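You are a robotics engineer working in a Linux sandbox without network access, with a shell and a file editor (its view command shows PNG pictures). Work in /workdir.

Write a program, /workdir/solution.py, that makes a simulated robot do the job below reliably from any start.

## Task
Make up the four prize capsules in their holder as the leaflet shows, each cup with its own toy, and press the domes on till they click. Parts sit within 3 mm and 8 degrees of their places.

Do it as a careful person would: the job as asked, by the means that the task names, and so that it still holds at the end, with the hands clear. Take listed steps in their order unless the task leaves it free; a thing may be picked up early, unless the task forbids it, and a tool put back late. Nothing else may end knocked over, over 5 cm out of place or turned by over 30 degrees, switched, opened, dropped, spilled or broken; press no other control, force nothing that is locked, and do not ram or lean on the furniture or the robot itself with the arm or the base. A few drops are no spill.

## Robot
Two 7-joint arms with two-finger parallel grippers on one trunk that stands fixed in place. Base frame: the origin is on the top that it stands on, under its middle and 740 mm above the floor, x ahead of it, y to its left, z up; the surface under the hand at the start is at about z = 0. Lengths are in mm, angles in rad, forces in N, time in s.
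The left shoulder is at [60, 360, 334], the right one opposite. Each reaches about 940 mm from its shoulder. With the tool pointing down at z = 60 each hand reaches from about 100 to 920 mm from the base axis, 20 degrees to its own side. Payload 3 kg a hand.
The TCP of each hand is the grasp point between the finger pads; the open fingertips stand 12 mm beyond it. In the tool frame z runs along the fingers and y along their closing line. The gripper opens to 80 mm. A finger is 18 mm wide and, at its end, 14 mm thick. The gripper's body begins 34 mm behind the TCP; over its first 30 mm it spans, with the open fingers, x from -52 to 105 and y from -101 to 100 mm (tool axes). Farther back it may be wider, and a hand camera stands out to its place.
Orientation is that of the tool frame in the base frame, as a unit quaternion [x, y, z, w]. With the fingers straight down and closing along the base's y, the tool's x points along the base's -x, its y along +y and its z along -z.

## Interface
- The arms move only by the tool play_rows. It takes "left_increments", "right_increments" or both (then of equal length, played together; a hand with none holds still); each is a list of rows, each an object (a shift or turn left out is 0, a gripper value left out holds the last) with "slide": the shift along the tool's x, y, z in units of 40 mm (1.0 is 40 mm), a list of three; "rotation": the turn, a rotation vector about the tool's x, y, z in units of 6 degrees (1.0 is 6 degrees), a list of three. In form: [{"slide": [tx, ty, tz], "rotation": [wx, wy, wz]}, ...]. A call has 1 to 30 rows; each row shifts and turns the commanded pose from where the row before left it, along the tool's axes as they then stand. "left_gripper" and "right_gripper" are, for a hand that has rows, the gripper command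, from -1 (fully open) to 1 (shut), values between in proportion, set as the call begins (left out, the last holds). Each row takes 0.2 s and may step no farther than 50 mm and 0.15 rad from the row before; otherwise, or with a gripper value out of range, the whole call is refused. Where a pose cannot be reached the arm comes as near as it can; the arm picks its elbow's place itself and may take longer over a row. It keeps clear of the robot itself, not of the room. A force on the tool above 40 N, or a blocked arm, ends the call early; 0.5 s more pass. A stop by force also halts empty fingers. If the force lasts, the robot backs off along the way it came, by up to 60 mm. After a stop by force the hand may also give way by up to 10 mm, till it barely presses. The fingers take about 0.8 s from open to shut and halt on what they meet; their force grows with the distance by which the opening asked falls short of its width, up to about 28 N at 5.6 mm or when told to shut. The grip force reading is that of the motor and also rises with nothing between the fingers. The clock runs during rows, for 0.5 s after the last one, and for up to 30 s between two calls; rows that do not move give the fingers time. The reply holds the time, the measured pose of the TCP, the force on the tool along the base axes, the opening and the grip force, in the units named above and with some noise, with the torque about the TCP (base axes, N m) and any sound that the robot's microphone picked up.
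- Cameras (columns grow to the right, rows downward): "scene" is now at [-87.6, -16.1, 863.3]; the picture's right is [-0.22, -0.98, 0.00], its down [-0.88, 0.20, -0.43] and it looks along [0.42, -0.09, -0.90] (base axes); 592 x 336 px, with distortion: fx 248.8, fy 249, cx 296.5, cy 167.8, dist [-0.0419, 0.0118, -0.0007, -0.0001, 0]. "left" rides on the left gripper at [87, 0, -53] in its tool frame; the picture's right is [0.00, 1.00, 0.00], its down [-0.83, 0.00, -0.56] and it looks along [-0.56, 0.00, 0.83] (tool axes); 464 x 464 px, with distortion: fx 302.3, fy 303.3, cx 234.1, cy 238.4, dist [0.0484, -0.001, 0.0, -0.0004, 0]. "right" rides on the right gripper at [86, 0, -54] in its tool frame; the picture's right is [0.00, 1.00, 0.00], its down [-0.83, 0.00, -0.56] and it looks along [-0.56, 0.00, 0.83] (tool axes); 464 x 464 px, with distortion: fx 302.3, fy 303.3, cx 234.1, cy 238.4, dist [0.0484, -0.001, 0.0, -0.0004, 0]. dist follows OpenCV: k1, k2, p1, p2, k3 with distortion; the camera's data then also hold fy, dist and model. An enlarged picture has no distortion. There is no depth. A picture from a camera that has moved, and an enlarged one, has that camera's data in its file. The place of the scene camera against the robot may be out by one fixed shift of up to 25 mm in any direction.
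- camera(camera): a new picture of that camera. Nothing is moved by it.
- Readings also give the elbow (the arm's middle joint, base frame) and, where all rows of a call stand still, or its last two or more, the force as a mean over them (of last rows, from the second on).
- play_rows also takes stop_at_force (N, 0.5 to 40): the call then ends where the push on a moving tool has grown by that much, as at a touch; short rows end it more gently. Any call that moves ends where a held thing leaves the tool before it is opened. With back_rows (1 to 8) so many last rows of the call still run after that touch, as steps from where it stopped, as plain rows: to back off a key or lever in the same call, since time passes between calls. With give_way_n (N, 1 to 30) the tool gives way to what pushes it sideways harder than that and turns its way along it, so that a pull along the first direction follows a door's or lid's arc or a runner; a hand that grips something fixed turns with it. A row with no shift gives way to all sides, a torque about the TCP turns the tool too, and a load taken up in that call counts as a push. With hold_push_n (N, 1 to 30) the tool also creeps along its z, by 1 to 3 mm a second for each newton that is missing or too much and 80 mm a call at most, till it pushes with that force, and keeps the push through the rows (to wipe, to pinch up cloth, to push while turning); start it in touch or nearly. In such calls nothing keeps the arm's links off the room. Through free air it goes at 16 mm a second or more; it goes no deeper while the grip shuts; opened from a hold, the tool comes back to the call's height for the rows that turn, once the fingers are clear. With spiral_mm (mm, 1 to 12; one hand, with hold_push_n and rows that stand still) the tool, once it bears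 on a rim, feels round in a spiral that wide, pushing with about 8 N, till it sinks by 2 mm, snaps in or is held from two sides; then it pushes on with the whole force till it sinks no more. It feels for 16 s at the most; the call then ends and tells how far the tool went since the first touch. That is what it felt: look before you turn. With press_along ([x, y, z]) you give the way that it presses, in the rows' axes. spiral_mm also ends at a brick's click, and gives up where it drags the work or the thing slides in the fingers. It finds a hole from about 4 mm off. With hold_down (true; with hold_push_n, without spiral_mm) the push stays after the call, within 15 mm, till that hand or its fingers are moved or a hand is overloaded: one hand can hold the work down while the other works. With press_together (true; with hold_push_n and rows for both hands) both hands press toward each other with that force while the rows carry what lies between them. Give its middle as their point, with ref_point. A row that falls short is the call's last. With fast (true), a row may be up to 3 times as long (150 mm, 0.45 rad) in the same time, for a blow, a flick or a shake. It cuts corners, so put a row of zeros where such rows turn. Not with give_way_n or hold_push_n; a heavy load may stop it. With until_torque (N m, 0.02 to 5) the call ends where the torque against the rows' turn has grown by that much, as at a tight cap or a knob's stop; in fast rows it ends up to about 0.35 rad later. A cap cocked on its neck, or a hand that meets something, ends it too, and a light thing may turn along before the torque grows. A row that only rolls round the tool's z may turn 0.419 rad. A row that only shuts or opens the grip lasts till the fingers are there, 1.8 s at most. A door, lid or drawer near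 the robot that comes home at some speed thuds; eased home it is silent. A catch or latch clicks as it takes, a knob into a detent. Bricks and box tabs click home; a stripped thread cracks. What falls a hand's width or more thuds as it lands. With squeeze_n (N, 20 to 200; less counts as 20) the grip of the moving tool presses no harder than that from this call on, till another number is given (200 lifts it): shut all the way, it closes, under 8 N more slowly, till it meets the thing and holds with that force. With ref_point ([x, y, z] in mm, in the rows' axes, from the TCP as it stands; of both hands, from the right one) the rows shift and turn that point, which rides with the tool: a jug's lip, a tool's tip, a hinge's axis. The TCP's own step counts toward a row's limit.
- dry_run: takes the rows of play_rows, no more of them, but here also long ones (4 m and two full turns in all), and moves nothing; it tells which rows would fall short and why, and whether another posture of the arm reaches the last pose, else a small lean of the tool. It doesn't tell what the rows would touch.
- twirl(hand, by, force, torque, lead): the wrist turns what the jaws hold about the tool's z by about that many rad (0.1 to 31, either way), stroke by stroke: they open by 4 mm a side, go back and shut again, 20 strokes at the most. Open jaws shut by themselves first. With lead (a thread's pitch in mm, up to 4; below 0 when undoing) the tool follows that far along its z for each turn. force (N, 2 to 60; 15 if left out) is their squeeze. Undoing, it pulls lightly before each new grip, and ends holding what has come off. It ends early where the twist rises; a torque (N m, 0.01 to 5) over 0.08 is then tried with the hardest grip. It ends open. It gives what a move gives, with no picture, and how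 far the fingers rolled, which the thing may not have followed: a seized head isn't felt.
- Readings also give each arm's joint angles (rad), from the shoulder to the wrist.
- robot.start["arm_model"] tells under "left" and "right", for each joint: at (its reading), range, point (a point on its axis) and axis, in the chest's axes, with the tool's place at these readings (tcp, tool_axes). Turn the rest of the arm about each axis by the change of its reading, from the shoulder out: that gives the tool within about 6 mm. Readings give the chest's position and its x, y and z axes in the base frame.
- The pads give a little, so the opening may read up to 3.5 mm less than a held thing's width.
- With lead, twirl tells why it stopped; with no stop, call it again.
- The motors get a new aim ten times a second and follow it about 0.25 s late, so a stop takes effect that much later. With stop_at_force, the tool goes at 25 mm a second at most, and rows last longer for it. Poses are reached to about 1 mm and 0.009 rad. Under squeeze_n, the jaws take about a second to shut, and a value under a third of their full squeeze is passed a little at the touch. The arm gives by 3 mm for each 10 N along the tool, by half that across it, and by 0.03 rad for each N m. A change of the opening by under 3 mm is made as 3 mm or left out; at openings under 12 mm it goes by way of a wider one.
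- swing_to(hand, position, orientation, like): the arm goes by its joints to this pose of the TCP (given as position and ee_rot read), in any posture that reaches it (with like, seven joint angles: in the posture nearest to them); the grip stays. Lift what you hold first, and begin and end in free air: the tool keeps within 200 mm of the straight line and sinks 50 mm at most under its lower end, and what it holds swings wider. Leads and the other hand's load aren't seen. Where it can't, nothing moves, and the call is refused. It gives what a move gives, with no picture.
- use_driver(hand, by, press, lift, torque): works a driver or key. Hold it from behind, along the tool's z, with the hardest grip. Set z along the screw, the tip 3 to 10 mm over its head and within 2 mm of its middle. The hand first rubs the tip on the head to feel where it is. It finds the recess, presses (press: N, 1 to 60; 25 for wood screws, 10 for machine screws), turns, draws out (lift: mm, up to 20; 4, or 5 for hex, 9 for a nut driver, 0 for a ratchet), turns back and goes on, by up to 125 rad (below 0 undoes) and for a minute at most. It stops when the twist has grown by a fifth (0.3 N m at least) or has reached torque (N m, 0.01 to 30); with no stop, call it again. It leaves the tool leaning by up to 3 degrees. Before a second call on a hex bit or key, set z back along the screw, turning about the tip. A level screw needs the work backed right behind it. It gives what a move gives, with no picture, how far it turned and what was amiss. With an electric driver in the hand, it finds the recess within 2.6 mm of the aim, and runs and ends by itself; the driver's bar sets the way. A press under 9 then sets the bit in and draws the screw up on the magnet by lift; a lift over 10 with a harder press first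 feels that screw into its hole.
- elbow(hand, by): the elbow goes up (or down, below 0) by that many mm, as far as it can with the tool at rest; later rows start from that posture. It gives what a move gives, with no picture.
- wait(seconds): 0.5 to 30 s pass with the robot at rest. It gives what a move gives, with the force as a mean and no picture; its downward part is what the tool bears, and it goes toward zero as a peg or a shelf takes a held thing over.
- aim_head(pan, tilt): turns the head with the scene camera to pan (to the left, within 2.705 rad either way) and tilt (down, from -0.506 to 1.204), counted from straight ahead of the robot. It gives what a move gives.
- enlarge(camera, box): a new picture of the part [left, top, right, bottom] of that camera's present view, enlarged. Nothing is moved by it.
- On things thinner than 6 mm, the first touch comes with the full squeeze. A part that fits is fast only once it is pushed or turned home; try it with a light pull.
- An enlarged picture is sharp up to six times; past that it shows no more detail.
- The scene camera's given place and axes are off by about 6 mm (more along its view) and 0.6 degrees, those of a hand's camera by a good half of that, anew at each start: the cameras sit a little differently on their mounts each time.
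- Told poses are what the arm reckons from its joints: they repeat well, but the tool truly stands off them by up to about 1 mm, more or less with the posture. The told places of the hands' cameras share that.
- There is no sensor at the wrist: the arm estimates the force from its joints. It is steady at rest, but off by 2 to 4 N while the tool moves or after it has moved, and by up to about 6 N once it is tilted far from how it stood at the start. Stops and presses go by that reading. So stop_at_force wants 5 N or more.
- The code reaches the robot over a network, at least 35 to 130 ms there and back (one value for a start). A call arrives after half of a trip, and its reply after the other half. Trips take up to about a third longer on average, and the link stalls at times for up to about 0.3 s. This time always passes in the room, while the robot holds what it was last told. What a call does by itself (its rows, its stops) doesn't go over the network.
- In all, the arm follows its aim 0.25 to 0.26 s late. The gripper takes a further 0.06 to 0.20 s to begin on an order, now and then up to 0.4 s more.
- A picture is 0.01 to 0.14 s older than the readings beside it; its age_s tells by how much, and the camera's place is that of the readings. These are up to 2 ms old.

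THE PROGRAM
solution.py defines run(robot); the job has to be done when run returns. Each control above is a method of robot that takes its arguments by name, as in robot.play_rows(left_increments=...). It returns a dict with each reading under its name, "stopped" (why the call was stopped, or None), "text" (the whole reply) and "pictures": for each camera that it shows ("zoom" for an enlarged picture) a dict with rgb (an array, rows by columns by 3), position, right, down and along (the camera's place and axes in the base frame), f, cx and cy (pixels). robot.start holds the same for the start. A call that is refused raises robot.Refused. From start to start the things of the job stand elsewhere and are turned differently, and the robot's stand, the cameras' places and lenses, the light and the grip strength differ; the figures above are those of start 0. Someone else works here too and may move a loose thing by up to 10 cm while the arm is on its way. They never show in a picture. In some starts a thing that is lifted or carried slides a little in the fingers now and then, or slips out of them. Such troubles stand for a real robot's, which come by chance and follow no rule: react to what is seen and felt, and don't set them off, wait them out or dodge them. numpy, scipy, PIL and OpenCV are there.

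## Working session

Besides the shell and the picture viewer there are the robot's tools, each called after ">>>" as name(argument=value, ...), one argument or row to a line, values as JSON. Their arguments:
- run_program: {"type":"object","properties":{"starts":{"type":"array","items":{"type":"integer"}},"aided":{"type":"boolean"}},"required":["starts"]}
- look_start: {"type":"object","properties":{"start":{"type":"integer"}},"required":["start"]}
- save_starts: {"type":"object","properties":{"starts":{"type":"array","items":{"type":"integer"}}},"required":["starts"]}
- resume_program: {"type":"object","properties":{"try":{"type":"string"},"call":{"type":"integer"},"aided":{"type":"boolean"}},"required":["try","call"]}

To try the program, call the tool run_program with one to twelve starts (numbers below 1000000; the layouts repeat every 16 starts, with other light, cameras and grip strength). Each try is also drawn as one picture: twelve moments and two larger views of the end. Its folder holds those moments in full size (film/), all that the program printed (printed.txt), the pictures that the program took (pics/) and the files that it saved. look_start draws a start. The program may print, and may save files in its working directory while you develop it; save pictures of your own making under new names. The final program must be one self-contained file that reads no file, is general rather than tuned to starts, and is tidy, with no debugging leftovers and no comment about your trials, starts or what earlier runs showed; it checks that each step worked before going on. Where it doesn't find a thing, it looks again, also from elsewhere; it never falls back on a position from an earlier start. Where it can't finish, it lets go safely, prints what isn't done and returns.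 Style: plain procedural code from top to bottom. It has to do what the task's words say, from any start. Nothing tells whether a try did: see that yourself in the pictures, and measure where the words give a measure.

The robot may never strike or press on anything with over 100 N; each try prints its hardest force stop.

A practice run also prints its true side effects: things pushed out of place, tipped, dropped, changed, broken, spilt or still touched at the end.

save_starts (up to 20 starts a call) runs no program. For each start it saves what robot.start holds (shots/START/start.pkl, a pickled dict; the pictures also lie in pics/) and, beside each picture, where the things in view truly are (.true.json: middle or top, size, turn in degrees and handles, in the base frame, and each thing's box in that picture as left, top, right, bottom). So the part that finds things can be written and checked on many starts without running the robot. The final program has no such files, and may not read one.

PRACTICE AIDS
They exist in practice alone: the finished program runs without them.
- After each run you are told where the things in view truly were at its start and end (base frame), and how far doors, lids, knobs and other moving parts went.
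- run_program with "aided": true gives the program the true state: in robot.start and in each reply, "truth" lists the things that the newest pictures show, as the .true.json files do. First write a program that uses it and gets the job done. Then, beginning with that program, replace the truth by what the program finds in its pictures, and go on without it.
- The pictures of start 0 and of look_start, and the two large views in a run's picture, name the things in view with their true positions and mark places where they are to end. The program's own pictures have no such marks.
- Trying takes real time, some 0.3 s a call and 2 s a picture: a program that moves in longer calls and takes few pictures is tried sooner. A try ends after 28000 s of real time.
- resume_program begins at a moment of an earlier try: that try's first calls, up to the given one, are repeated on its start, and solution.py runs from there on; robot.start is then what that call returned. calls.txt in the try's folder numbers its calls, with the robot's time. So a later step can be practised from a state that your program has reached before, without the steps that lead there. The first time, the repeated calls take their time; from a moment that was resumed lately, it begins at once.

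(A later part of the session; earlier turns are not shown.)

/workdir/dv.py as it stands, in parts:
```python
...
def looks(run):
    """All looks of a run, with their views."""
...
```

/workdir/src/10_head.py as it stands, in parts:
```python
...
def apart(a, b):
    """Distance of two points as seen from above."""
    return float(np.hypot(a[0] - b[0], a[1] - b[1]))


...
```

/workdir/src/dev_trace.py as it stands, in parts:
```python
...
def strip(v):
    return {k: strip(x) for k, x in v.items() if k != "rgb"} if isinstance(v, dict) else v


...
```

```bash
cd /workdir && python3 sm.py 038
```

```text
## runs/038_start1 
[303] BRING dome 0  right 0.42 6.94
[511] NOTE cocked  <dome 3 >
cup 1.0 dol 1.0/0 dom 1.0 | cup 0.8 cat 0.8/0 dom 0.8 | cup 0.8 chi 0.8/0 dom 0.8 | cup 0.6 fro 0.6/-1 dom 0.6 [565]
## runs/038_start2 
[96] held (3, 0.1) 0.73 [-0.36 -5.6   0.02] [-0.7   0.59] 0.24  <blue cup 1 >
[100] STOPPED play_rows  3 (left hand):   <blue cup 1 >
[183] held [2.07 0.28 0.  ] 1.04  <doll 0 >
[193] SET RIGHT doll 1.26 [-1.31  0.73  0.  ] 60.74  <doll 0 >
[336] SET RIGHT frog 0.45 [ 0.7  -3.33  0.  ] 11.93  <frog 3 >
[476] held (3, 0.1) 0.1 [0.22 0.08 3.03] [0.01 0.25] 0.71  <dome 2 >
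[521] held (3, 0.1) 0.0 [-0.01  0.05 -0.04] [-0.05  0.25] 0.46  <dome 3 >
cup 1.0 dol 1.5/-2 dom 1.0 | cup 1.1 cat 0.1/-3 dom 1.1 | cup 0.2 chi 1.1/-1 dom 0.2 | cup 0.2 fro 0.2/0 dom 0.2 [552]
## runs/038_start3 Not done: capsule 2 from the left lacks its cat, dome. The cat: it doesn't get into its place.
[111] loose  11
[301] STOPPED swing_to stopped (left hand): the held thing left the tool  <cat 1 >
[301] LOST cat [ 264.87 -234.16   48.9 ] 116.0 ('stopped (left hand): the held thing left the tool  <cat 1 >
[308] LOST cat [ 264.87 -234.16    0.  ] 116.0 0 | err [61.87 -1.16  5.  ] tilt 92 yaw err -53.0  <cat 1 >
[344] BRING cat 1  left 0 33.2
[354] NOTE grip failed cat True 0.0 [ 0.46 -0.5   1.1 ]  <cat 1 >
[368] refused  <cat 1 >
[387] BRING cat 1  left 0 34.31
[396] NOTE grip failed cat True 0.0 [ 0.59 -0.31  1.4 ]  <cat 1 >
[426] BRING cat 1  left 0 38.72
[435] NOTE grip failed cat True 0.0 [0.06 0.06 1.3 ]  <cat 1 >
[466] BRING cat 1  left 0 30.87
[476] NOTE grip failed cat True 0.2 [0.27 0.07 1.3 ]  <cat 1 >
[508] BRING cat 1  left 0 31.75
... 60 more
cup 1.5 dol 2.5/0 dom 1.5 | cup 0.1 chi 1.1/0 dom 0.1 | cup 1.0 fro 1.0/-1 dom 1.0 [1814]
## runs/038_start4 Not done: capsule 3 from the left lacks its chick, dome. The chick: it can't be found.
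[106] loose  11
[146] held (3, 0.1) 0.73 [ 4.62 -4.77 -0.81] [0.53 2.7 ] 0.15  <blue cup 1 >
[149] STOPPED play_rows  4 (left hand):   <blue cup 1 >
[195] BRING purple cup 3  right 0.42 24.06
[390] NOTE stuck chick it can't be found  <cat 1 >
[424] SET RIGHT frog 0.42 [ 2.58 -1.5   0.  ] 59.78  <frog 3 >
[509] NOTE stuck chick it can't be found  <frog 3 >
[731] NOTE stuck chick it can't be found  <dome 3 >
cup 1.4 dol 0.4/-1 dom 1.4 | cup 1.0 cat 1.0/0 dom 1.0 | cup 0.7 fro 0.7/-1 dom 0.7 [737]
## runs/038_start5 Not done: capsule 4 from the left lacks its dome. The dome: no arm can get to it.
[120] loose  11
[318] BRING chick 2  left 0.42 7.97
[423] SET RIGHT frog 0.89 [-0.74 -1.8   0.  ] -22.4  <frog 3 >
[604] NOTE stuck dome no arm can get to it  <dome 3 >
[604] NOTE stuck dome no arm can get to it  <dome 3 >
[604] NOTE stuck dome no arm can get to it  <dome 3 >
cup 0.9 dol 0.9/0 dom 0.9 | cup 0.9 cat 0.9/1 dom 0.9 | cup 1.1 chi 0.3/-1 dom 1.1 [614]
## runs/038_start6 
[256] held [ 0.31  0.19 -0.  ] -7.55  <chick 2 >
[284] NOTE grip failed frog True 0.0 [ 0.35 -0.26  0.1 ]  <frog 3 >
[337] SET RIGHT frog -0.49 [3.42 1.53 0.  ] -65.9  <frog 3 >
[528] held (3, 0.1) 0.0 [ 0.13  0.09 -0.11] [-0.21 -0.22] 0.45  <dome 3 >
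cup 0.4 dol 0.4/0 dom 0.4 | cup 0.1 cat 0.9/0 dom 0.1 | cup 0.8 chi 0.8/0 dom 0.8 | cup 0.5 fro 0.5/0 dom 0.5 [565]
## runs/038_start7 
[79] held (3, 0.1) 0.73 [ 2.86  0.31 -1.31] [-0.64  0.73] 0.64  <pink cup 0 >
cup 1.2 dol 1.2/0 dom 1.2 | cup 0.1 cat 1.0/0 dom 0.1 | cup 0.6 chi 1.6/-1 dom 0.6 | cup 1.1 fro 1.1/1 dom 1.1 [484]
## runs/038_start8 ule 2 from the left lacks its dome. The dome: no arm can get to it.
Not done: capsule 4 from the left lacks its dome. The dome: no arm can get to it.
[115] loose  11
[410] NOTE stuck dome no arm can get to it  <dome 1 >
[474] NOTE stuck dome no arm can get to it  <dome 3 >
[474] NOTE stuck dome no arm can get to it  <dome 1 >
[474] NOTE stuck dome no arm can get to it  <dome 3 >
[474] NOTE stuck dome no arm can get to it  <dome 1 >
[474] NOTE stuck dome no arm can get to it  <dome 3 >
cup 0.8 dol 0.8/0 dom 0.8 | cup 1.1 chi 1.1/-1 dom 1.1 [474]
```

```bash
cd /workdir && cat > t_hid.py <<'E'
from dv import *
for s in (4,5,8,3):
    seen={}
    for l in looks(f'runs/038_start{s}'):
        for t in l['now'].get('truth',[]):
            if 'leaflet' not in t['name'] and apart(t['centre'],(60,-360))<200: seen.setdefault((t['name'],tuple(t['centre'])),[]).append((round(l['now']['t']),l['by'][:6],l['file'].split('/')[-1][:3]))
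    print(s)
    for k,v in seen.items(): print('  ',k,round(apart(k[1],(60,-360))),v[:3])
E
python3 t_hid.py | cut -c1-190 | grep -v "toy cat"; for s in 4 5 8; do grep -E "searched|=====.*dome" runs/038_start$s/trace.txt | python3 -c "
import sys,re
for l in sys.stdin:
    if 'searched' in l:
        h=l[:l.index('[(')]; f=re.findall(r\"\((?:np.float\d+\()?(-?[\d.e-]+)\)?, '([a-z ]+)', array\(\[(.*?)\]\)\)\",l)
        print(h.strip(),[(n,round(float(s),2),p.replace(' ','')) for s,n,p in f if float(s)>0.3 and n in('dome','chick')])
    else: print(l.strip())
" | cut -c1-200 | head -9; done
```

```text
4
   ('toy chick', (188.0, -503.0, 16.0)) 192 [(570, 'sight', '407')]
5
   ('toy chick', (194.0, -335.0, 16.0)) 136 [(12, 'head_v', '009'), (12, 'head_v', '010'), (12, 'head_v', '011')]
   ('clear capsule dome', (135.0, -504.0, 16.0)) 162 [(284, 'sight', '210'), (286, 'sight', '213'), (318, 'sight', '237')]
8
   ('clear capsule dome', (182.0, -385.0, 16.0)) 125 [(10, 'head_v', '008'), (10, 'head_v', '009'), (10, 'head_v', '010')]
3
   ('clear capsule dome', (130.0, -475.0, 16.0)) 135 [(288, 'sight', '214'), (308, 'put_in', '229'), (320, 'sight', '242')]
[53] searched [ 229.8 -170.3] [('dome', 1.3, '444.3,-275.3'), ('dome', 1.3, '171.3,-99.8'), ('dome', 1.16, '279.3,-383.3'), ('dome', 0.34, '403.8,-137.3')]
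[62] searched [229.8 169.7] [('dome', 0.33, '438.3,150.2')]
[66] searched [ 429.8 -450.3] [('dome', 1.38, '377.3,-433.8')]
[73] searched [429.8 449.7] []
[83] searched [  39.8 -630.3] []
[96] searched [ 39.8 629.7] []
[103] searched [ 429.8 -130.3] [('dome', 1.33, '437.3,-269.8')]
[106] searched [429.8 129.7] []
[338] searched [ 229.8 -170.3] [('dome', 1.32, '171.3,-99.8'), ('dome', 1.29, '445.8,-276.8'), ('dome', 1.14, '280.8,-384.8')]
[66] searched [ 230.04 -169.88] [('chick', 0.99, '192.54,-334.88'), ('dome', 1.34, '243.54,-261.38'), ('dome', 1.24, '450.54,-339.38')]
[74] searched [229.76 170.12] [('dome', 0.32, '282.26,99.62')]
[78] searched [ 430.04 -449.88] [('dome', 1.26, '433.04,-485.88'), ('dome', 1.16, '448.04,-337.38')]
[85] searched [429.76 450.12] []
[96] searched [  40.04 -629.88] []
[109] searched [ 39.76 630.12] []
[117] searched [ 430.04 -129.88] [('dome', 0.99, '443.54,-342.88')]
[120] searched [429.76 130.12] [('dome', 0.34, '351.76,116.62')]
[442] ===== dome 0 [ 243.54 -261.38    0.  ]
[63] searched [ 230.04 -169.98] [('chick', 1.0, '239.04,-252.48'), ('dome', 1.23, '417.54,-394.98'), ('dome', 1.12, '182.04,-394.98')]
[71] searched [229.76 170.02] []
[75] searched [ 430.04 -449.98] [('dome', 1.33, '416.54,-386.98'), ('dome', 1.1, '469.04,-680.98')]
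[82] searched [429.76 450.02] []
[90] searched [  40.04 -629.98] [('dome', 1.33, '136.04,-604.48')]
[103] searched [ 39.76 630.02] []
[113] searched [ 430.04 -129.98] [('dome', 0.37, '409.04,-362.48')]
[115] searched [429.76 130.02] []
[363] ===== dome 0 [ 412.  -385.5    0. ]
```

```bash
cd /workdir && wc -l src/*.py && cat src/10_head.py src/20_kin.py src/30_move.py
```

```text
   87 src/10_head.py
  209 src/20_kin.py
  170 src/30_move.py
  123 src/40_see.py
  133 src/50_find.py
  145 src/55_measure.py
  130 src/60_survey.py
  345 src/70_handle.py
   92 src/80_job.py
   66 src/dev_trace.py
 1500 total
"""Make up four prize capsules in their holder as the leaflet shows.

The head camera finds the parts and reads the leaflet. Each hand's camera is calibrated on the
holder and then measures every part before the grip, in the grip and in its place.
Lengths are in mm and angles in rad, in the base frame unless a name says otherwise.
"""
from itertools import permutations

import cv2
import numpy as np
from scipy import ndimage
from scipy.optimize import least_squares, linear_sum_assignment
from scipy.spatial.transform import Rotation

HANDS = ("left", "right")
UP = np.array([0.0, 0.0, 1.0])
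TURNS = np.radians(np.arange(-180, 180, 15))
LEANS = (0.15, 0.3, 0.42, 0.54)
TIP = 12.0                  # the fingertips stand this far beyond the TCP

TABLE = np.array([112.0, 135.0, 150.0])     # colour of the table's top in white light
SHEET = (420, 297)                          # width and height of the leaflet
SHEET_LEAN = 0.47                           # how far it leans back
PITCH = 80.0                                # from seat to seat
FLOOR = 12.0                                # height of a seat's floor
RIM = 38.0                                  # height of a seated cup's rim
TOLERANCE = (1.3, np.radians(4))            # how far off and askew a part may be left

# Pale round bands: radius, height over the thing's foot, half width, half height, and the sides
# (-1 inner, 1 outer) that show as edges.
BANDS = {"seat": (29.75, 21.3, 1.75, 0.0, (-1, 1)),
         "cup": (21.7, 26.0, 0.5, 0.0, (-1,)),
         "dome": (26.35, 1.5, 0.05, 1.45, (-1, 1))}

CUPS = ("pink cup", "blue cup", "orange cup", "purple cup")
TOYS = ("doll", "cat", "chick", "frog")
HUES = {"pink cup": (338, 15), "blue cup": (220, 16), "orange cup": (21, 13), "purple cup": (268, 22),
        "doll": (2, 13), "chick": (48, 14), "frog": (118, 38)}      # middle and spread in degrees

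# Each kind of part: radius, height, height of its foot in the holder, height of the TCP over its
# foot in the grip, and the fingers' opening there.
SIZES = {"cup": (26, 26, FLOOR, 24.0, 49.0), "dome": (26.5, 32, 34.0, 13.5, 48.5),
         "doll": (13, 31, 16.0, 34.5, 20.0), "cat": (12, 35, 16.0, 35.0, 21.5),
         "chick": (13, 32, 16.0, 35.0, 18.0), "frog": (13, 31, 16.0, 31.3, 23.0)}

# A toy's eyes: half their distance, their height, and how far they lie before its axis.
EYES = {"doll": (3.76, 21.5, 12.2), "cat": (4.69, 25.4, 10.3), "chick": (4.21, 26.7, 8.2), "frog": (5.94, 29.7, 7.8)}

# The opening at which fingers just over the cup's rim centre a toy without squeezing it.
NUDGE_GAPS = {"doll": 22.0, "cat": 23.5, "chick": 20.0, "frog": 22.5}

now = {}                    # the robot, its newest readings and its arm models
world = {}                  # what has been found: holder, leaflet, parts, camera corrections


class Stuck(Exception):
    """A step can't be done."""


def wrap(angle):
    return (angle + np.pi) % (2 * np.pi) - np.pi


def heading(angle):
    return np.array([np.cos(angle), np.sin(angle)])


def bearing(vector):
    return np.arctan2(vector[1], vector[0])


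def at(xy, z):
    return np.array([xy[0], xy[1], z], float)


def apart(a, b):
    """Distance of two points as seen from above."""
    return float(np.hypot(a[0] - b[0], a[1] - b[1]))


def kind_of(name):
    return name.split()[-1]


def other(hand):
    return HANDS[1 - HANDS.index(hand)]


# ---------------------------------------------------------------- the arms' geometry

def pointing_down(yaw, lean=0.0):
    """Tool orientation with the fingers down, or leaning forward, and the hand's camera looking along `yaw`."""
    return Rotation.from_euler("z", yaw) * Rotation.from_euler("y", np.pi - lean)


def read_arm_models(start):
    chest, axes = np.array(start["chest position"]), np.array(start["chest axes"])
    for hand in HANDS:
        model = start["arm_model"][hand]
        now[hand] = {"at": np.array(model["at"]), "range": np.array(model["range"]),
                     "point": chest + np.array(model["point"]) @ axes,
                     "axis": np.array(model["axis"]) @ axes,
                     "tcp": chest + np.array(model["tcp"]) @ axes,
                     "tool": (np.array(model["tool_axes"]) @ axes).T, "load": 0.0}


def shoulder(hand):
    return now[hand]["point"][1]


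def joints(hand):
    return np.array(now[hand + "_joint angles"])


def position(hand):
    return np.array(now[hand + "_position"])


def orientation(hand):
    return Rotation.from_quat(now[hand + "_ee_rot"])


def yaw_of(hand):
    return bearing(-orientation(hand).as_matrix()[:, 0])


def forward(hand, postures):
    """For each posture: its joints' points and axes, the TCP and the tool's axes."""
    arm, postures = now[hand], np.atleast_2d(postures)
    turn, shift = np.tile(np.eye(3), (len(postures), 1, 1)), np.zeros((len(postures), 3))
    points, axes = [], []
    for point, axis, angles in zip(arm["point"], arm["axis"], (postures - arm["at"]).T):
        points.append(turn @ point + shift)
        axes.append(turn @ axis)
        turn = turn @ Rotation.from_rotvec(angles[:, None] * axis).as_matrix()
        shift = points[-1] - turn @ point
    return np.stack(points, 1), np.stack(axes, 1), turn @ arm["tcp"] + shift, turn @ arm["tool"]


def reach_down(hand, seeds, target, slant=(0, 0), upright=300.0, rounds=30):
    """Bend each seed, its forearm roll kept, till the tool points down at `target`.

    `slant` is the level part of the fingers' direction; `upright` weighs it against the TCP's place.
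    """
    postures, free = np.array(seeds, float), [0, 1, 2, 3, 5]
    for _ in range(rounds):
        points, axes, tcp, tool = forward(hand, postures)
        error = np.hstack([target - tcp, upright * (slant - tool[:, :2, 2])])
        slope = np.concatenate([np.cross(axes, tcp[:, None] - points),
                                upright * np.cross(axes, tool[:, None, :, 2])[..., :2]], 2)[:, free]
        normal = slope @ slope.transpose(0, 2, 1) + 100 * np.eye(5)
        step = np.linalg.solve(normal, slope @ error[..., None])[..., 0]
        postures[:, free] += step / np.maximum(1, np.abs(step).max(1) / 0.3)[:, None]
    return postures, (np.linalg.norm(error, axis=1) < 1.5) & (tool[:, 2, 2] < 0)


def rolled_to(hand, postures, yaws):
    """The postures with the last joint set so that the hand has these yaws."""
    postures = np.array(postures, float)
    _, axes, _, tool = forward(hand, postures)
    behind = -(heading(yaws).T[..., None] * tool[:, :2]).sum(1)
    turn = bearing(behind.T) * np.sign((axes[:, 6] * tool[:, :, 2]).sum(1))
    middle = now[hand]["range"][6].mean()
    postures[:, 6] = middle + wrap(postures[:, 6] + turn - middle)
    return postures


def joint_margin(hand, postures):
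    limits = now[hand]["range"]
    return np.minimum(postures - limits[:, 0], limits[:, 1] - postures)


def plain_posture(hand, direction):
    """Elbow up and wrist straight, with the arm turned to `direction`."""
    return np.array([direction * np.sign(now[hand]["axis"][0][2]), 0.2, 0, 2.3, 0, 0.64, 0])


def parked_posture(hand, facing):
    """The hand high at its own side, and the shoulder leaning away from `facing`, narrow side on."""
    aside = 0.45 * np.sign(shoulder(hand)[1])
    sense = np.sign(now[hand]["axis"][0][2])
    turn = wrap(aside - facing)
    return np.array([sense * facing, -0.25, sense * turn, 1.85 + 0.25 * np.cos(turn), 0, 1.29, 0])


# ---------------------------------------------------------------- clearance

MAST = np.vstack([[0, 0, -20, 56], np.linspace([0, 0, 20, 35], [0, 0, 80, 35], 4),
                  np.linspace([-5, 0, 110, 30], [-110, 0, 860, 36], 24)])
PALM = ([[0, y, z, 31] for y in (-74, -37, 0, 37, 74) for z in (-64, -90)]
        + [[-32, 0, -66, 26], [87, 0, -56, 24], [55, 0, -80, 18], [0, 0, -135, 45]])


def hand_balls(tcp, tool, gap, load=0.0):
    """Balls (x, y, z, radius) that cover the hand and a load that hangs so far below the TCP."""
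    fingers = [[x, side * (gap / 2 + out), z, radius] for side in (-1, 1)
               for x, out, z, radius in ((-3, 7, 4, 8), (3, 7, 4, 8), (0, 15, -18, 14))]
    balls = np.array(fingers + PALM + [[0, 0, load - 26, 26]] * bool(load), float)
    middles = tcp[:, None] + balls[:, :3] @ tool.transpose(0, 2, 1)
    return np.concatenate([middles, np.broadcast_to(balls[:, 3:], (len(tcp), len(balls), 1))], 2)


def arm_balls(hand, postures):
    """Balls that cover the arm's stand, with room to spare, its upper arm and its forearm, for each posture."""
    points, axes, tcp, tool = forward(hand, postures)
    top, elbow, wrist = points[:, 1], points[:, 3], points[:, 5]
    foot, bulge = top * [1, 1, 0], -np.sign(shoulder(hand)[1]) * axes[:, 5]
    back = axes[:, 4] * np.sign(((elbow - wrist) * axes[:, 4]).sum(1))[:, None]
    stand = [(foot + 20 * UP, foot + 100 * UP, 103), (foot + 150 * UP, top, 84),
             (top - 80 * axes[:, 1], top + 80 * axes[:, 1], 79)]
    upper = [(top, points[:, 2], 60), (elbow - 58 * axes[:, 3], elbow + 58 * axes[:, 3], 55),
             (wrist + 50 * bulge + 180 * back, elbow, 52)]
    lower = [(wrist, wrist + 80 * bulge, 52), (wrist + 95 * bulge + 50 * back, wrist + 75 * bulge + 150 * back, 25),
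             (tcp - 245 * tool[:, :, 2], tcp - 160 * tool[:, :, 2], 46)]

    def strung(rods):
        return np.stack([np.column_stack([a + share * (b - a), np.full(len(a), radius)])
                         for a, b, radius in rods for share in np.linspace(0, 1, 5)], 1)

    return strung(stand), strung(upper), strung(lower)


def between(balls, others):
    """The least gap between two sets of balls, for each pose."""
    middles = np.linalg.norm(balls[:, :, None, :3] - others[:, None, :, :3], axis=3)
    return (middles - balls[:, :, None, 3] - others[:, None, :, 3]).min((1, 2))


def robot_clearance(hand, postures, idle_posture):
    """How far the arm stays from the mast, its own stand and the other arm."""
    stand, upper, lower = arm_balls(hand, postures)
    palm = hand_balls(*forward(hand, postures)[2:], 80)
    idle = np.concatenate([*arm_balls(other(hand), idle_posture), MAST[None],
                           hand_balls(*forward(other(hand), idle_posture)[2:], 80)], 1)
    return np.minimum(between(np.concatenate([upper, lower, palm], 1), idle),
                      between(np.concatenate([lower, palm], 1), stand))


def leaflet_clearance(balls):
    if "leaflet" not in world:
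        return np.full(len(balls), np.inf)
    foot, across, upward = world["leaflet"]
    offset = balls[..., :3] - foot
    outside = np.maximum.reduce([offset @ np.cross(across, upward), offset[..., 2] - SHEET[1] * upward[2],
                                 np.abs(offset @ across) - SHEET[0] / 2])
    return (outside - balls[..., 3]).min(1)


def post_clearance(balls, posts):
    """How far the balls stay from upright cylinders (x, y, radius, height)."""
    if not len(posts):
        return np.full(len(balls), np.inf)
    posts = np.array(posts, float)
    beside = np.linalg.norm(balls[:, :, None, :2] - posts[:, :2], axis=3) - posts[:, 2]
    above = balls[:, :, None, 2] - posts[:, 3]
    return (np.hypot(np.maximum(beside, 0), np.maximum(above, 0)) - balls[:, :, None, 3]).min((1, 2))


def ways_to(hand, spot, low, high, yaws, gap, posts, lean=0.0):
    """Ways for a hand to come down on `spot` from TCP height `high` to `low`, best first.

    A hand that leans takes only one yaw.
    """
    direction = bearing(spot - shoulder(hand)[:2])
    seeds = [plain_posture(hand, direction) + [-swivel, 0, swivel, 0, roll, 0, 0]
             for roll in (0, -0.6, 0.6, -1.2, 1.2, -1.7, 1.7, -2.1, 2.1, -2.5, 2.5, -2.7, 2.7)
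             for swivel in (0, -0.7, 0.7)]
    slant = np.sin(lean) * heading(yaws[0])
    tops, top_ok = reach_down(hand, seeds, at(spot, high), slant)
    bottoms, bottom_ok = reach_down(hand, tops, at(spot, low), slant)
    margin = np.minimum(joint_margin(hand, tops), joint_margin(hand, bottoms))[:, :6].min(1)
    elbow = np.minimum(forward(hand, tops)[0][:, 3, 2], forward(hand, bottoms)[0][:, 3, 2])
    cost = (np.abs(tops[:, 4]) + 0.3 * np.abs(tops[:, 2]) + 2 * np.abs(tops - bottoms).max(1)
            + 12 * np.maximum(0, 0.2 - margin) + 3 * np.maximum(0, 0.2 - tops[:, 5])
            + 2 * np.maximum(0, 1.1 - tops[:, 3]))
    usable = np.flatnonzero(top_ok & bottom_ok & (margin > 0.03) & (elbow > 350))
    kept = []
    for index in usable[np.argsort(cost[usable])]:
        if len(kept) < 10 and all(np.abs(tops[index] - tops[k]).max() > 0.2 for k in kept):
            kept.append(index)
    facing = bearing(spot - shoulder(other(hand))[:2])
    idle = parked_posture(other(hand), facing)
    ways = []
    for index in kept:
        top, bottom = (rolled_to(hand, np.tile(q[index], (len(yaws), 1)), yaws) for q in (tops, bottoms))
        roll = np.minimum(joint_margin(hand, top), joint_margin(hand, bottom))[:, 6]
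        own = np.minimum(robot_clearance(hand, top, idle), robot_clearance(hand, bottom, idle))
        balls = hand_balls(*forward(hand, bottom)[2:], gap)
        sheet, things = leaflet_clearance(balls), post_clearance(balls, posts)
        total = (cost[index] + 3 * np.maximum(0, 0.6 - roll) + 0.08 * np.maximum(0, 30 - own)
                 + 0.05 * np.maximum(0, 40 - sheet) + 0.25 * np.maximum(0, 10 - things))
        fits = (roll > 0.15) & (np.abs(top[:, 6] - bottom[:, 6]) < 2) & (own > 2) & (sheet > 5) & (things > 0)
        fits &= (balls[:, -len(PALM):, 2] - balls[:, -len(PALM):, 3]).min(1) > 4
        ways += [{"hand": hand, "target": at(spot, high), "yaw": yaws[k], "lean": lean, "posture": top[k],
                  "facing": facing, "cost": total[k], "own": own[k]} for k in np.flatnonzero(fits)]
    return sorted(ways, key=lambda way: way["cost"])

# ---------------------------------------------------------------- moving

def take_aim_from_readings(hand):
    now[hand]["aim"] = (position(hand), orientation(hand))


def call(name, **arguments):
    """Use one of the robot's controls and keep its readings."""
    reply = getattr(now["robot"], name)(**arguments)
    now.update({key: value for key, value in reply.items() if key != "pictures"})
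    now["clicks"] += "snap" in reply["text"] or "click" in reply["text"]
    if reply["stopped"]:
        trace("STOPPED", name, reply["stopped"])
        for hand in HANDS:
            take_aim_from_readings(hand)
    return reply


def rows_between(start, end, pace):
    """Rows along the straight line between two poses, none longer than `pace`."""
    shift, turn = end[0] - start[0], (start[1].inv() * end[1]).as_rotvec()
    count = int(np.ceil(max(np.linalg.norm(shift) / pace, np.linalg.norm(turn) / 0.14, 1e-6)))
    return [{"slide": ((start[1] * Rotation.from_rotvec(turn * k / count)).inv().apply(shift) / count / 40).tolist(),
             "rotation": (turn / count / np.radians(6)).tolist()} for k in range(count)]


def move(hand, *targets, turn=None, pace=25.0, **options):
    """Go through the targets in straight lines. Tells whether the hand got to the last."""
    pose, rows = now[hand]["aim"], []
    for target in targets:
        goal = (np.array(target, float), pose[1] if turn is None else turn)
        rows += rows_between(pose, goal, pace)
        pose = goal
    for first in range(0, len(rows), 29):
        reply = call("play_rows", **{hand + "_increments": rows[first:first + 29] + [{}]}, **options)
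        if reply["stopped"] or "out of reach" in reply["text"]:
            take_aim_from_readings(hand)
            return False
    now[hand]["aim"] = (0.65 * pose[0] + 0.35 * position(hand), pose[1])
    return True


def sink(hand, depth, **options):
    """Go straight down by so much, or up, whatever bears on the hand. Tells whether it wasn't stopped."""
    place, turn = now[hand]["aim"]
    going = move(hand, place - depth * UP, **options)
    if going:
        now[hand]["aim"] = (place - depth * UP, turn)
    return going


def set_fingers(hand, gap, **options):
    call("play_rows", **{hand + "_increments": [{}] * 7, hand + "_gripper": 1 - gap / 40}, **options)
    return now[hand + "_finger_gap"]


def clearances(hand, postures):
    """For each posture: the gaps to the robot, to the leaflet and to what stands on the table."""
    balls = hand_balls(*forward(hand, postures)[2:], 80, now[hand]["load"])
    return np.column_stack([robot_clearance(hand, postures, joints(other(hand))), leaflet_clearance(balls),
                            post_clearance(balls, skyline())])


def swing_margin(hand, start, end, needed):
    """By how much a swing between two postures beats the needed gaps, keeps near its chord and keeps a load upright."""
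    postures = np.linspace(start, end, 14)
    _, _, tcp, tool = forward(hand, postures)
    stray = np.linalg.norm(tcp - np.linspace(tcp[0], tcp[-1], 14), axis=1).max()
    sag = tcp[[0, -1], 2].min() - tcp[:, 2].min()
    tilt = np.linalg.norm(tool[:, :2, 2], axis=1).max() * bool(now[hand]["load"])
    return min((clearances(hand, postures) - needed).min(), 160 - stray, 40 - sag, 100 * (0.5 - tilt))


def swing(hand, posture, target=None, turn=None):
    """One swing by the joints to a posture. Tells whether the robot took it."""
    _, _, tcp, tool = forward(hand, posture)
    target = tcp[0] if target is None else target
    turn = Rotation.from_matrix(tool[0]) if turn is None else turn
    try:
        reply = call("swing_to", hand=hand, position=target.tolist(), orientation=turn.as_quat().tolist(),
                     like=posture.tolist())
    except now["robot"].Refused as refusal:
        trace("refused", refusal)
        return False
    trace("swing", hand, np.round(target), np.round(posture, 2), joints(hand), reply["stopped"])
    if reply["stopped"] or np.linalg.norm(position(hand) - target) > 4:
        take_aim_from_readings(hand)
        return False
    now[hand]["aim"] = (target, turn)
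    return True


def halfway_postures(hand, start, end, needed):
    """Clear postures about midway between two others, and how far out of the way each is."""
    ends, seed = forward(hand, [start, end])[2], (start + end) / 2
    outward = at(heading(bearing(ends.mean(0) - shoulder(hand))), 0)
    offsets = np.array([out * outward + rise * UP for rise in (4, 25, 80, 170) for out in (0, 50, -70, 130, -170)])
    postures = reach_down(hand, np.tile(seed, (len(offsets), 1)), ends.mean(0) + offsets,
                          upright=40 if now[hand]["load"] else 2, rounds=8)[0]
    postures = np.clip(postures, *(now[hand]["range"] + [0.03, -0.03]).T)
    clear = (clearances(hand, postures) - needed).min(1) > 0
    return postures[clear], np.linalg.norm(offsets[clear] * [0.5, 0.5, 1], axis=1)


def route(hand, start, end, needed, splits=3):
    """The postures to swing through, as few and as low as leave the way clear; None if there are none."""
    if swing_margin(hand, start, end, needed) > 0:
        return [end]
    if not splits:
        return None
    middles, detours = halfway_postures(hand, start, end, needed)
    scores = [min(swing_margin(hand, start, middle, needed), swing_margin(hand, middle, end, needed), 0)
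              - 0.15 * detour for middle, detour in zip(middles, detours)]
    for index in np.argsort(scores)[::-1][:2]:
        first = route(hand, start, middles[index], needed, splits - 1)
        second = first and route(hand, middles[index], end, needed, splits - 1)
        if second:
            return first + second
    return None


def open_postures(hand, ends):
    """Plain postures ahead of the shoulder, from which most others can be reached."""
    side, top = np.sign(shoulder(hand)[1]), shoulder(hand)
    directions = [side * np.clip(side * bearing(tcp - top), -0.8, 0.5) for tcp in forward(hand, ends)[2]]
    return [reach_down(hand, [plain_posture(hand, direction)], at(top[:2] + reach * heading(direction), height))[0][0]
            for reach, height in ((370, 170), (440, 380)) for direction in directions + [0.4 * side]]


def find_route(hand, start, end):
    """A route between two postures, direct or else by way of a plain posture; None if there is none."""
    needed = np.minimum(clearances(hand, [start, end]).min(0) - [3, 3, 4], [12, 30, 15])
    stops = route(hand, start, end, needed)
    for hub in [] if stops else open_postures(hand, [start, end]):
        first = route(hand, start, hub, needed)
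        second = first and route(hand, hub, end, needed)
        if second:
            return first + second
    return stops


def in_stages(hand, start, end):
    """The postures along a swing at which to pause: with a load, the forearm may roll only a little in each."""
    return np.linspace(start, end, 2 + int(abs(end[4] - start[4]) / 0.45) * bool(now[hand]["load"]))[1:]


def travel(hand, posture, target=None, turn=None):
    """Swing along a clear route to a posture. Tells whether the hand got there."""
    stops = find_route(hand, joints(hand), posture)
    if not stops:
        trace("route None")
        return False
    stops = [stage for start, end in zip([joints(hand)] + stops, stops) for stage in in_stages(hand, start, end)]
    trace("route", len(stops))
    return all(swing(hand, via) for via in stops[:-1]) and swing(hand, posture, target, turn)


def park(hand, facing):
    posture = parked_posture(hand, facing)
    return np.abs(joints(hand) - posture).max() < 0.25 or travel(hand, posture)


def take_way(way):
    """Get the other arm out of the way, and bring the hand to the way's target in its posture."""
    hand = way["hand"]
    idle = joints(other(hand))
    in_the_way = position(other(hand))[2] < 300 or robot_clearance(hand, way["posture"], idle)[0] < min(60, way["own"])
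    return ((not in_the_way or park(other(hand), way["facing"]))
            and travel(hand, way["posture"], way["target"], pointing_down(way["yaw"], way["lean"])))
```

```bash
cd /workdir && cat src/40_see.py src/50_find.py
```

```text
# ---------------------------------------------------------------- pictures

def view_of(picture, camera):
    """A picture with its camera's told place and axes (right, down, along as columns)."""
    left, _, right = np.linalg.svd(np.column_stack([picture["right"], picture["down"], picture["along"]]))
    return {"camera": camera, "rgb": picture["rgb"].astype(np.float32), "f": picture["f"],
            "centre": np.array([picture["cx"], picture["cy"]]), "size": np.array(picture["rgb"].shape[1::-1]),
            "told": (np.array(picture["position"], float), left @ right)}


def note_mount(hand, picture):
    """Keep a hand camera's data, with its place and axes in the tool's frame."""
    view, tool = view_of(picture, hand), orientation(hand).as_matrix()
    now[hand]["mount"] = dict(view, told=((view["told"][0] - position(hand)) @ tool, tool.T @ view["told"][1]))


def standing(camera):
    """A camera's data as it stands now. A hand's camera is placed by the hand's own pose."""
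    if camera == "scene":
        return now["head view"]
    view, tool = now[camera]["mount"], orientation(camera).as_matrix()
    return dict(view, told=(position(camera) + tool @ view["told"][0], tool @ view["told"][1]))


def look(camera, point=None, width=None):
    """A new picture without distortion: all that the camera sees, or so many mm of it round a point."""
    view = standing(camera)
    size = view["size"]
    middle = half = size / 2
    if point is not None:
        place, axes = camera_pose(view)
        half = half * np.clip(width * view["f"] / ((point - place) @ axes[:, 2]) / size[0], 1 / 6, 1)
        middle = np.clip(project(view, point), half, size - half)
    picture = call("enlarge", camera=camera, box=[round(edge) for edge in (*(middle - half), *(middle + half))])
    return dict(view_of(picture["pictures"]["zoom"], camera), told=standing(camera)["told"])


def camera_pose(view):
    """The camera's place and axes, with the correction found for its mount."""
    (place, axes), fix = view["told"], world.get(view["camera"] + " fix", np.zeros(6))
    return place + axes @ fix[:3], axes @ Rotation.from_rotvec(fix[3:]).as_matrix()


def project(view, points):
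    place, axes = camera_pose(view)
    local = (points - place) @ axes
    return view["centre"] + view["f"] * local[..., :2] / np.maximum(local[..., 2:], 1e-3)


def unproject(view, pixels, z):
    """Where the rays through these pixels meet the level z."""
    place, axes = camera_pose(view)
    flat = (np.asarray(pixels, float) - view["centre"]) / view["f"]
    rays = np.concatenate([flat, np.ones(flat.shape[:-1] + (1,))], -1) @ axes.T
    return place + rays * ((z - place[2]) / rays[..., 2])[..., None]


def sample(view, points, image=None):
    """The picture's values at these points (rows by columns by 3); NaN outside it."""
    pixels = project(view, points).astype(np.float32)
    return cv2.remap(view["rgb"] if image is None else image, pixels[..., 0], pixels[..., 1], cv2.INTER_LINEAR,
                     borderValue=(np.nan,) * 3)


def level_grid(middle, half_size, step, z):
    """Points of a level patch, laid out as the robot sees them: x up the rows, y to the left."""
    xs, ys = (middle[k] - step * np.arange(-round(half_size[k] / step), round(half_size[k] / step) + 1) for k in (0, 1))
    return np.stack(np.broadcast_arrays(xs[:, None], ys, z), -1)


def against_table(patch, step):
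    """A level patch with its light evened out, so that the bare table has its own colour all over."""
    logs = np.log(patch + 4)
    coarse = np.nan_to_num(logs[::4, ::4])
    seen, blue = coarse[..., 0] > 0, coarse[..., 2] - coarse[..., 0]
    usual = np.median(coarse[seen & (np.abs(blue - np.percentile(blue[seen], 88)) < 0.08)], 0)
    ground = usual
    for reach in (0.4, 0.25, 0.12):
        bare = (np.ptp(coarse - ground, axis=2) < 0.12) & (np.abs(coarse - ground).max(2) < reach)
        total = cv2.GaussianBlur(np.dstack([(coarse - usual) * bare[..., None], bare]).astype(np.float32), (0, 0), 12 / step)
        ground = usual + total[..., :3] / (total[..., 3:] + 0.01)
    return np.exp(logs - cv2.resize(ground, patch.shape[1::-1])) * TABLE


def hue_saturation_value(rgb):
    hsv = cv2.cvtColor(np.nan_to_num(rgb).astype(np.float32), cv2.COLOR_RGB2HSV)
    return hsv[..., 0], hsv[..., 1], hsv[..., 2]


def likeness(name, rgb):
    """From 0 to 1: how well each pixel of a balanced picture has the colour of that cup or toy."""
    hue, saturation, value = hue_saturation_value(rgb)
    if name == "cat":
        return np.clip((0.22 - saturation) / 0.06, 0, 1) * np.clip((value - 150) / 30, 0, 1)
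    middle, spread = HUES[name]
    least = 0.36 if name == "blue cup" else 0.22
    off = np.abs((hue - middle + 180) % 360 - 180) / spread
    return np.clip(2.5 - 2 * off, 0, 1) * np.clip((saturation - least) / 0.1, 0, 1)


def ring_mean(image, inner, outer, step, sector=None):
    """The mean of a level patch over a ring, or a sixth of it, round each of its points."""
    size = int(outer / step) + 1
    x, y = np.mgrid[-size:size + 1, -size:size + 1] * step
    radius = np.hypot(x, y)
    kernel = np.clip((outer - radius) / step + 0.5, 0, 1) - (inner > 0) * np.clip((inner - radius) / step + 0.5, 0, 1)
    if sector is not None:
        kernel *= np.abs(wrap(np.arctan2(y, x) - sector * np.pi / 3)) < np.pi / 6
    return cv2.filter2D(image.astype(np.float32), -1, kernel / kernel.sum(), borderType=cv2.BORDER_CONSTANT)


def peak(score):
    return np.unravel_index(np.argmax(score), score.shape)


def mosaic(views, grid, step):
    """The views' pictures of a level patch, joined and balanced."""
    joined = np.full(grid.shape, np.nan, np.float32)
    for view in views:
        patch = sample(view, grid)
        joined = np.where(np.isnan(patch), joined, patch)
    return against_table(joined, step)

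# ---------------------------------------------------------------- finding things

def seats_of(holder):
    """The middles of the four seats, from the robot's left to its right."""
    return holder[:2] + np.outer([1.5, 0.5, -0.5, -1.5], PITCH * heading(holder[2] + np.pi / 2))


def find_holder(views, middle, half_size):
    """The holder's place and turn as these views show it, by its four pale rings; or None."""
    step = 1.5
    grid = level_grid(middle, half_size, step, BANDS["seat"][1])
    patch = mosaic(views, grid, step)
    _, saturation, value = hue_saturation_value(patch)
    grey = ring_mean((saturation < 0.14) & (value > 110), 0, 33, step)
    votes = ring_mean(value, 27.5, 32, step) - (ring_mean(value, 22, 26, step) + ring_mean(value, 33, 36, step)) / 2
    votes = np.clip(votes, 0, 40) * np.clip(2 * grey - 1, 0, 1)
    best = (3.0, None)
    for turn in np.radians(np.arange(-20, 20.1, 0.5)):
        shifted = [cv2.warpAffine(votes, np.array([[1, 0, y / step], [0, 1, x / step]]), votes.shape[::-1])
                   for x, y in seats_of(np.array([0, 0, turn]))]
        score = (np.mean(shifted, 0) + np.min(shifted, 0)) / 2
        if score.max() > best[0]:
            best = (score.max(), np.append(grid[peak(score)][:2], turn))
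    trace("holder", best)
    return best[1]


def find_leaflet(views, holder):
    """The middle of the leaflet's lower edge, and the ways across and up its sheet; or None."""
    step = 2.0
    grid = level_grid(holder[:2] + [215, 0], (135, 400), step, 0.0)
    _, saturation, value = hue_saturation_value(mosaic(views, grid, step))
    paper = ndimage.binary_opening((saturation < 0.2) & (value > 135), iterations=1)
    paper = ndimage.binary_opening(ndimage.binary_fill_holes(ndimage.binary_closing(paper, iterations=2)), iterations=9)
    labels, count = ndimage.label(paper)
    if not count:
        return None
    sheet = grid[labels == np.argmax(np.bincount(labels.ravel())[1:]) + 1][:, :2]
    turns = np.radians(np.arange(-30, 30.1, 0.25))
    depths = sheet @ heading(turns)
    turn = turns[np.argmax((depths < np.percentile(depths, 0.3, axis=0) + 8).sum(0))]
    back, across = heading(turn), heading(turn - np.pi / 2)
    edge = np.percentile(sheet @ back, 0.3)
    width = (sheet @ across)[sheet @ back < edge + 25]
    trace("leaflet width", np.ptp(width))
    if abs(np.ptp(width) - SHEET[0]) > 60:
        return None
    foot = edge * back + (width.min() + width.max()) / 2 * across
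    return at(foot, 0), at(across, 0), at(np.sin(SHEET_LEAN) * back, np.cos(SHEET_LEAN))


def read_leaflet(leaflet):
    """The cup and the toy for each seat, from the leaflet's view from above; or None."""
    foot, across, upward = leaflet
    middle, step, pitch = foot + 135 * across + 66 * upward, 0.5, 27.1
    rights, ups = np.meshgrid(np.arange(-72, 72, step), np.arange(35, -35, -step))
    patch = sample(look("scene", middle, 170), middle + rights[..., None] * across + ups[..., None] * upward)
    value = np.nan_to_num(patch).max(2)
    patch = 300 * (np.nan_to_num(patch) / np.median(patch[value > np.percentile(value, 60)], 0)) ** 1.7

    def at_the_seats(image):
        return np.array([np.roll(image, round((1.5 - seat) * pitch / step), 1) for seat in range(4)])

    row, column = peak(at_the_seats(ring_mean(np.minimum(hue_saturation_value(patch)[1], 0.4), 0, 9, step)).sum(0))
    plan = []
    for names, inner, outer in ((CUPS, 5, 7.5), (TOYS, 0, 3)):
        scores = np.array([at_the_seats(ring_mean(likeness(name, patch), inner, outer, step))[:, row, column]
                           for name in names]).T
        seats, chosen = linear_sum_assignment(scores, maximize=True)
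        trace("leaflet", scores[seats, chosen], np.sort(scores, None)[-5])
        if np.sort(scores[seats, chosen])[1] < 0.15:
            return None
        plan.append([names[index] for index in chosen])
    return plan


def open_table(grid):
    """Which points lie clear of the holder, the leaflet and the robot's feet."""
    holder, (foot, across, upward) = world["holder"], world["leaflet"]
    offset = grid[..., :2] - holder[:2]
    clear = (np.abs(offset @ heading(holder[2])) > 40) | (np.abs(offset @ heading(holder[2] + np.pi / 2)) > 186)
    clear &= ((grid - foot) @ np.cross(UP, across) < -15) | (np.abs((grid - foot) @ across) > SHEET[0] / 2 + 45)
    for spot, radius in ((shoulder("left"), 105), (shoulder("right"), 105), (np.zeros(2), 60)):
        clear &= np.linalg.norm(grid[..., :2] - spot[:2], axis=2) > radius
    return clear


def dome_scores(patch, step):
    """How much less blue than its surroundings on all sides the table is within a dome's width."""
    change = np.nan_to_num(np.log(patch / TABLE), nan=9)
    plain = ndimage.binary_erosion((np.abs(change).max(2) < 0.4) & (np.ptp(change, axis=2) < 0.2), iterations=2)
    paler = np.clip(change[..., 0] - change[..., 2], -0.02, 0.12) * plain
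    share = ring_mean(plain, 0, 20, step)
    inside = ring_mean(paler, 0, 20, step) / np.maximum(share, 0.75)
    shares = np.array([ring_mean(plain, 32, 42, step, sector) for sector in range(6)])
    around = np.array([ring_mean(paler, 32, 42, step, sector) for sector in range(6)]) / np.maximum(shares, 0.1)
    around = np.sort(np.where(shares > 0.4, around, 0), axis=0)[-2:].mean(0)
    return (inside - around) * ((shares > 0.6).sum(0) >= 3) * (share > 0.6)


def find_parts(views, middle, half_size):
    """The loose parts that these views show: (score, name, place) for each."""
    step = 1.5
    grid = level_grid(middle, half_size, step, 15.0)
    patch = mosaic(views, grid, step)
    clear = open_table(grid)
    hue, saturation, _ = hue_saturation_value(patch)
    table = (np.abs(hue - 204) < 16) & (saturation > 0.13) & (saturation < 0.36)
    found = []
    for name in CUPS + TOYS:
        radius = 26 if name in CUPS else 12
        like = likeness(name, patch)
        score = ring_mean(like, 0, radius, step) - ring_mean(like * (0.7 + 0.8 * clear), radius + 9, radius + 17, step)
        score *= clear * np.clip(ring_mean(table, radius + 9, radius + 20, step) / 0.2 - 1.5, 0, 1)
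        found.append((score.max(), name, grid[peak(score)][:2]))
    score = 13 * dome_scores(patch, step) * clear
    for _ in range(6):
        spot = grid[peak(score)][:2]
        found.append((score.max(), "dome", spot))
        score[np.linalg.norm(grid[..., :2] - spot, axis=2) < 48] = 0
    return found


def toy_middle(view, spot):
    """The middle of the outline of the toy at `spot`."""
    step = 1.5
    grid = level_grid(spot, (90, 90), step, 15.0)
    solid = np.ptp(np.nan_to_num(np.log(mosaic([view], grid, step) / TABLE)), axis=2) > 0.13
    distance = np.linalg.norm(grid[..., :2] - spot, axis=2)
    labels = ndimage.label(ndimage.binary_opening(solid & (distance < 36), iterations=2))[0]
    inner = labels[(distance < 8) & (labels > 0)]
    return grid[labels == np.bincount(inner).argmax()].mean(0)[:2] if len(inner) else spot
```

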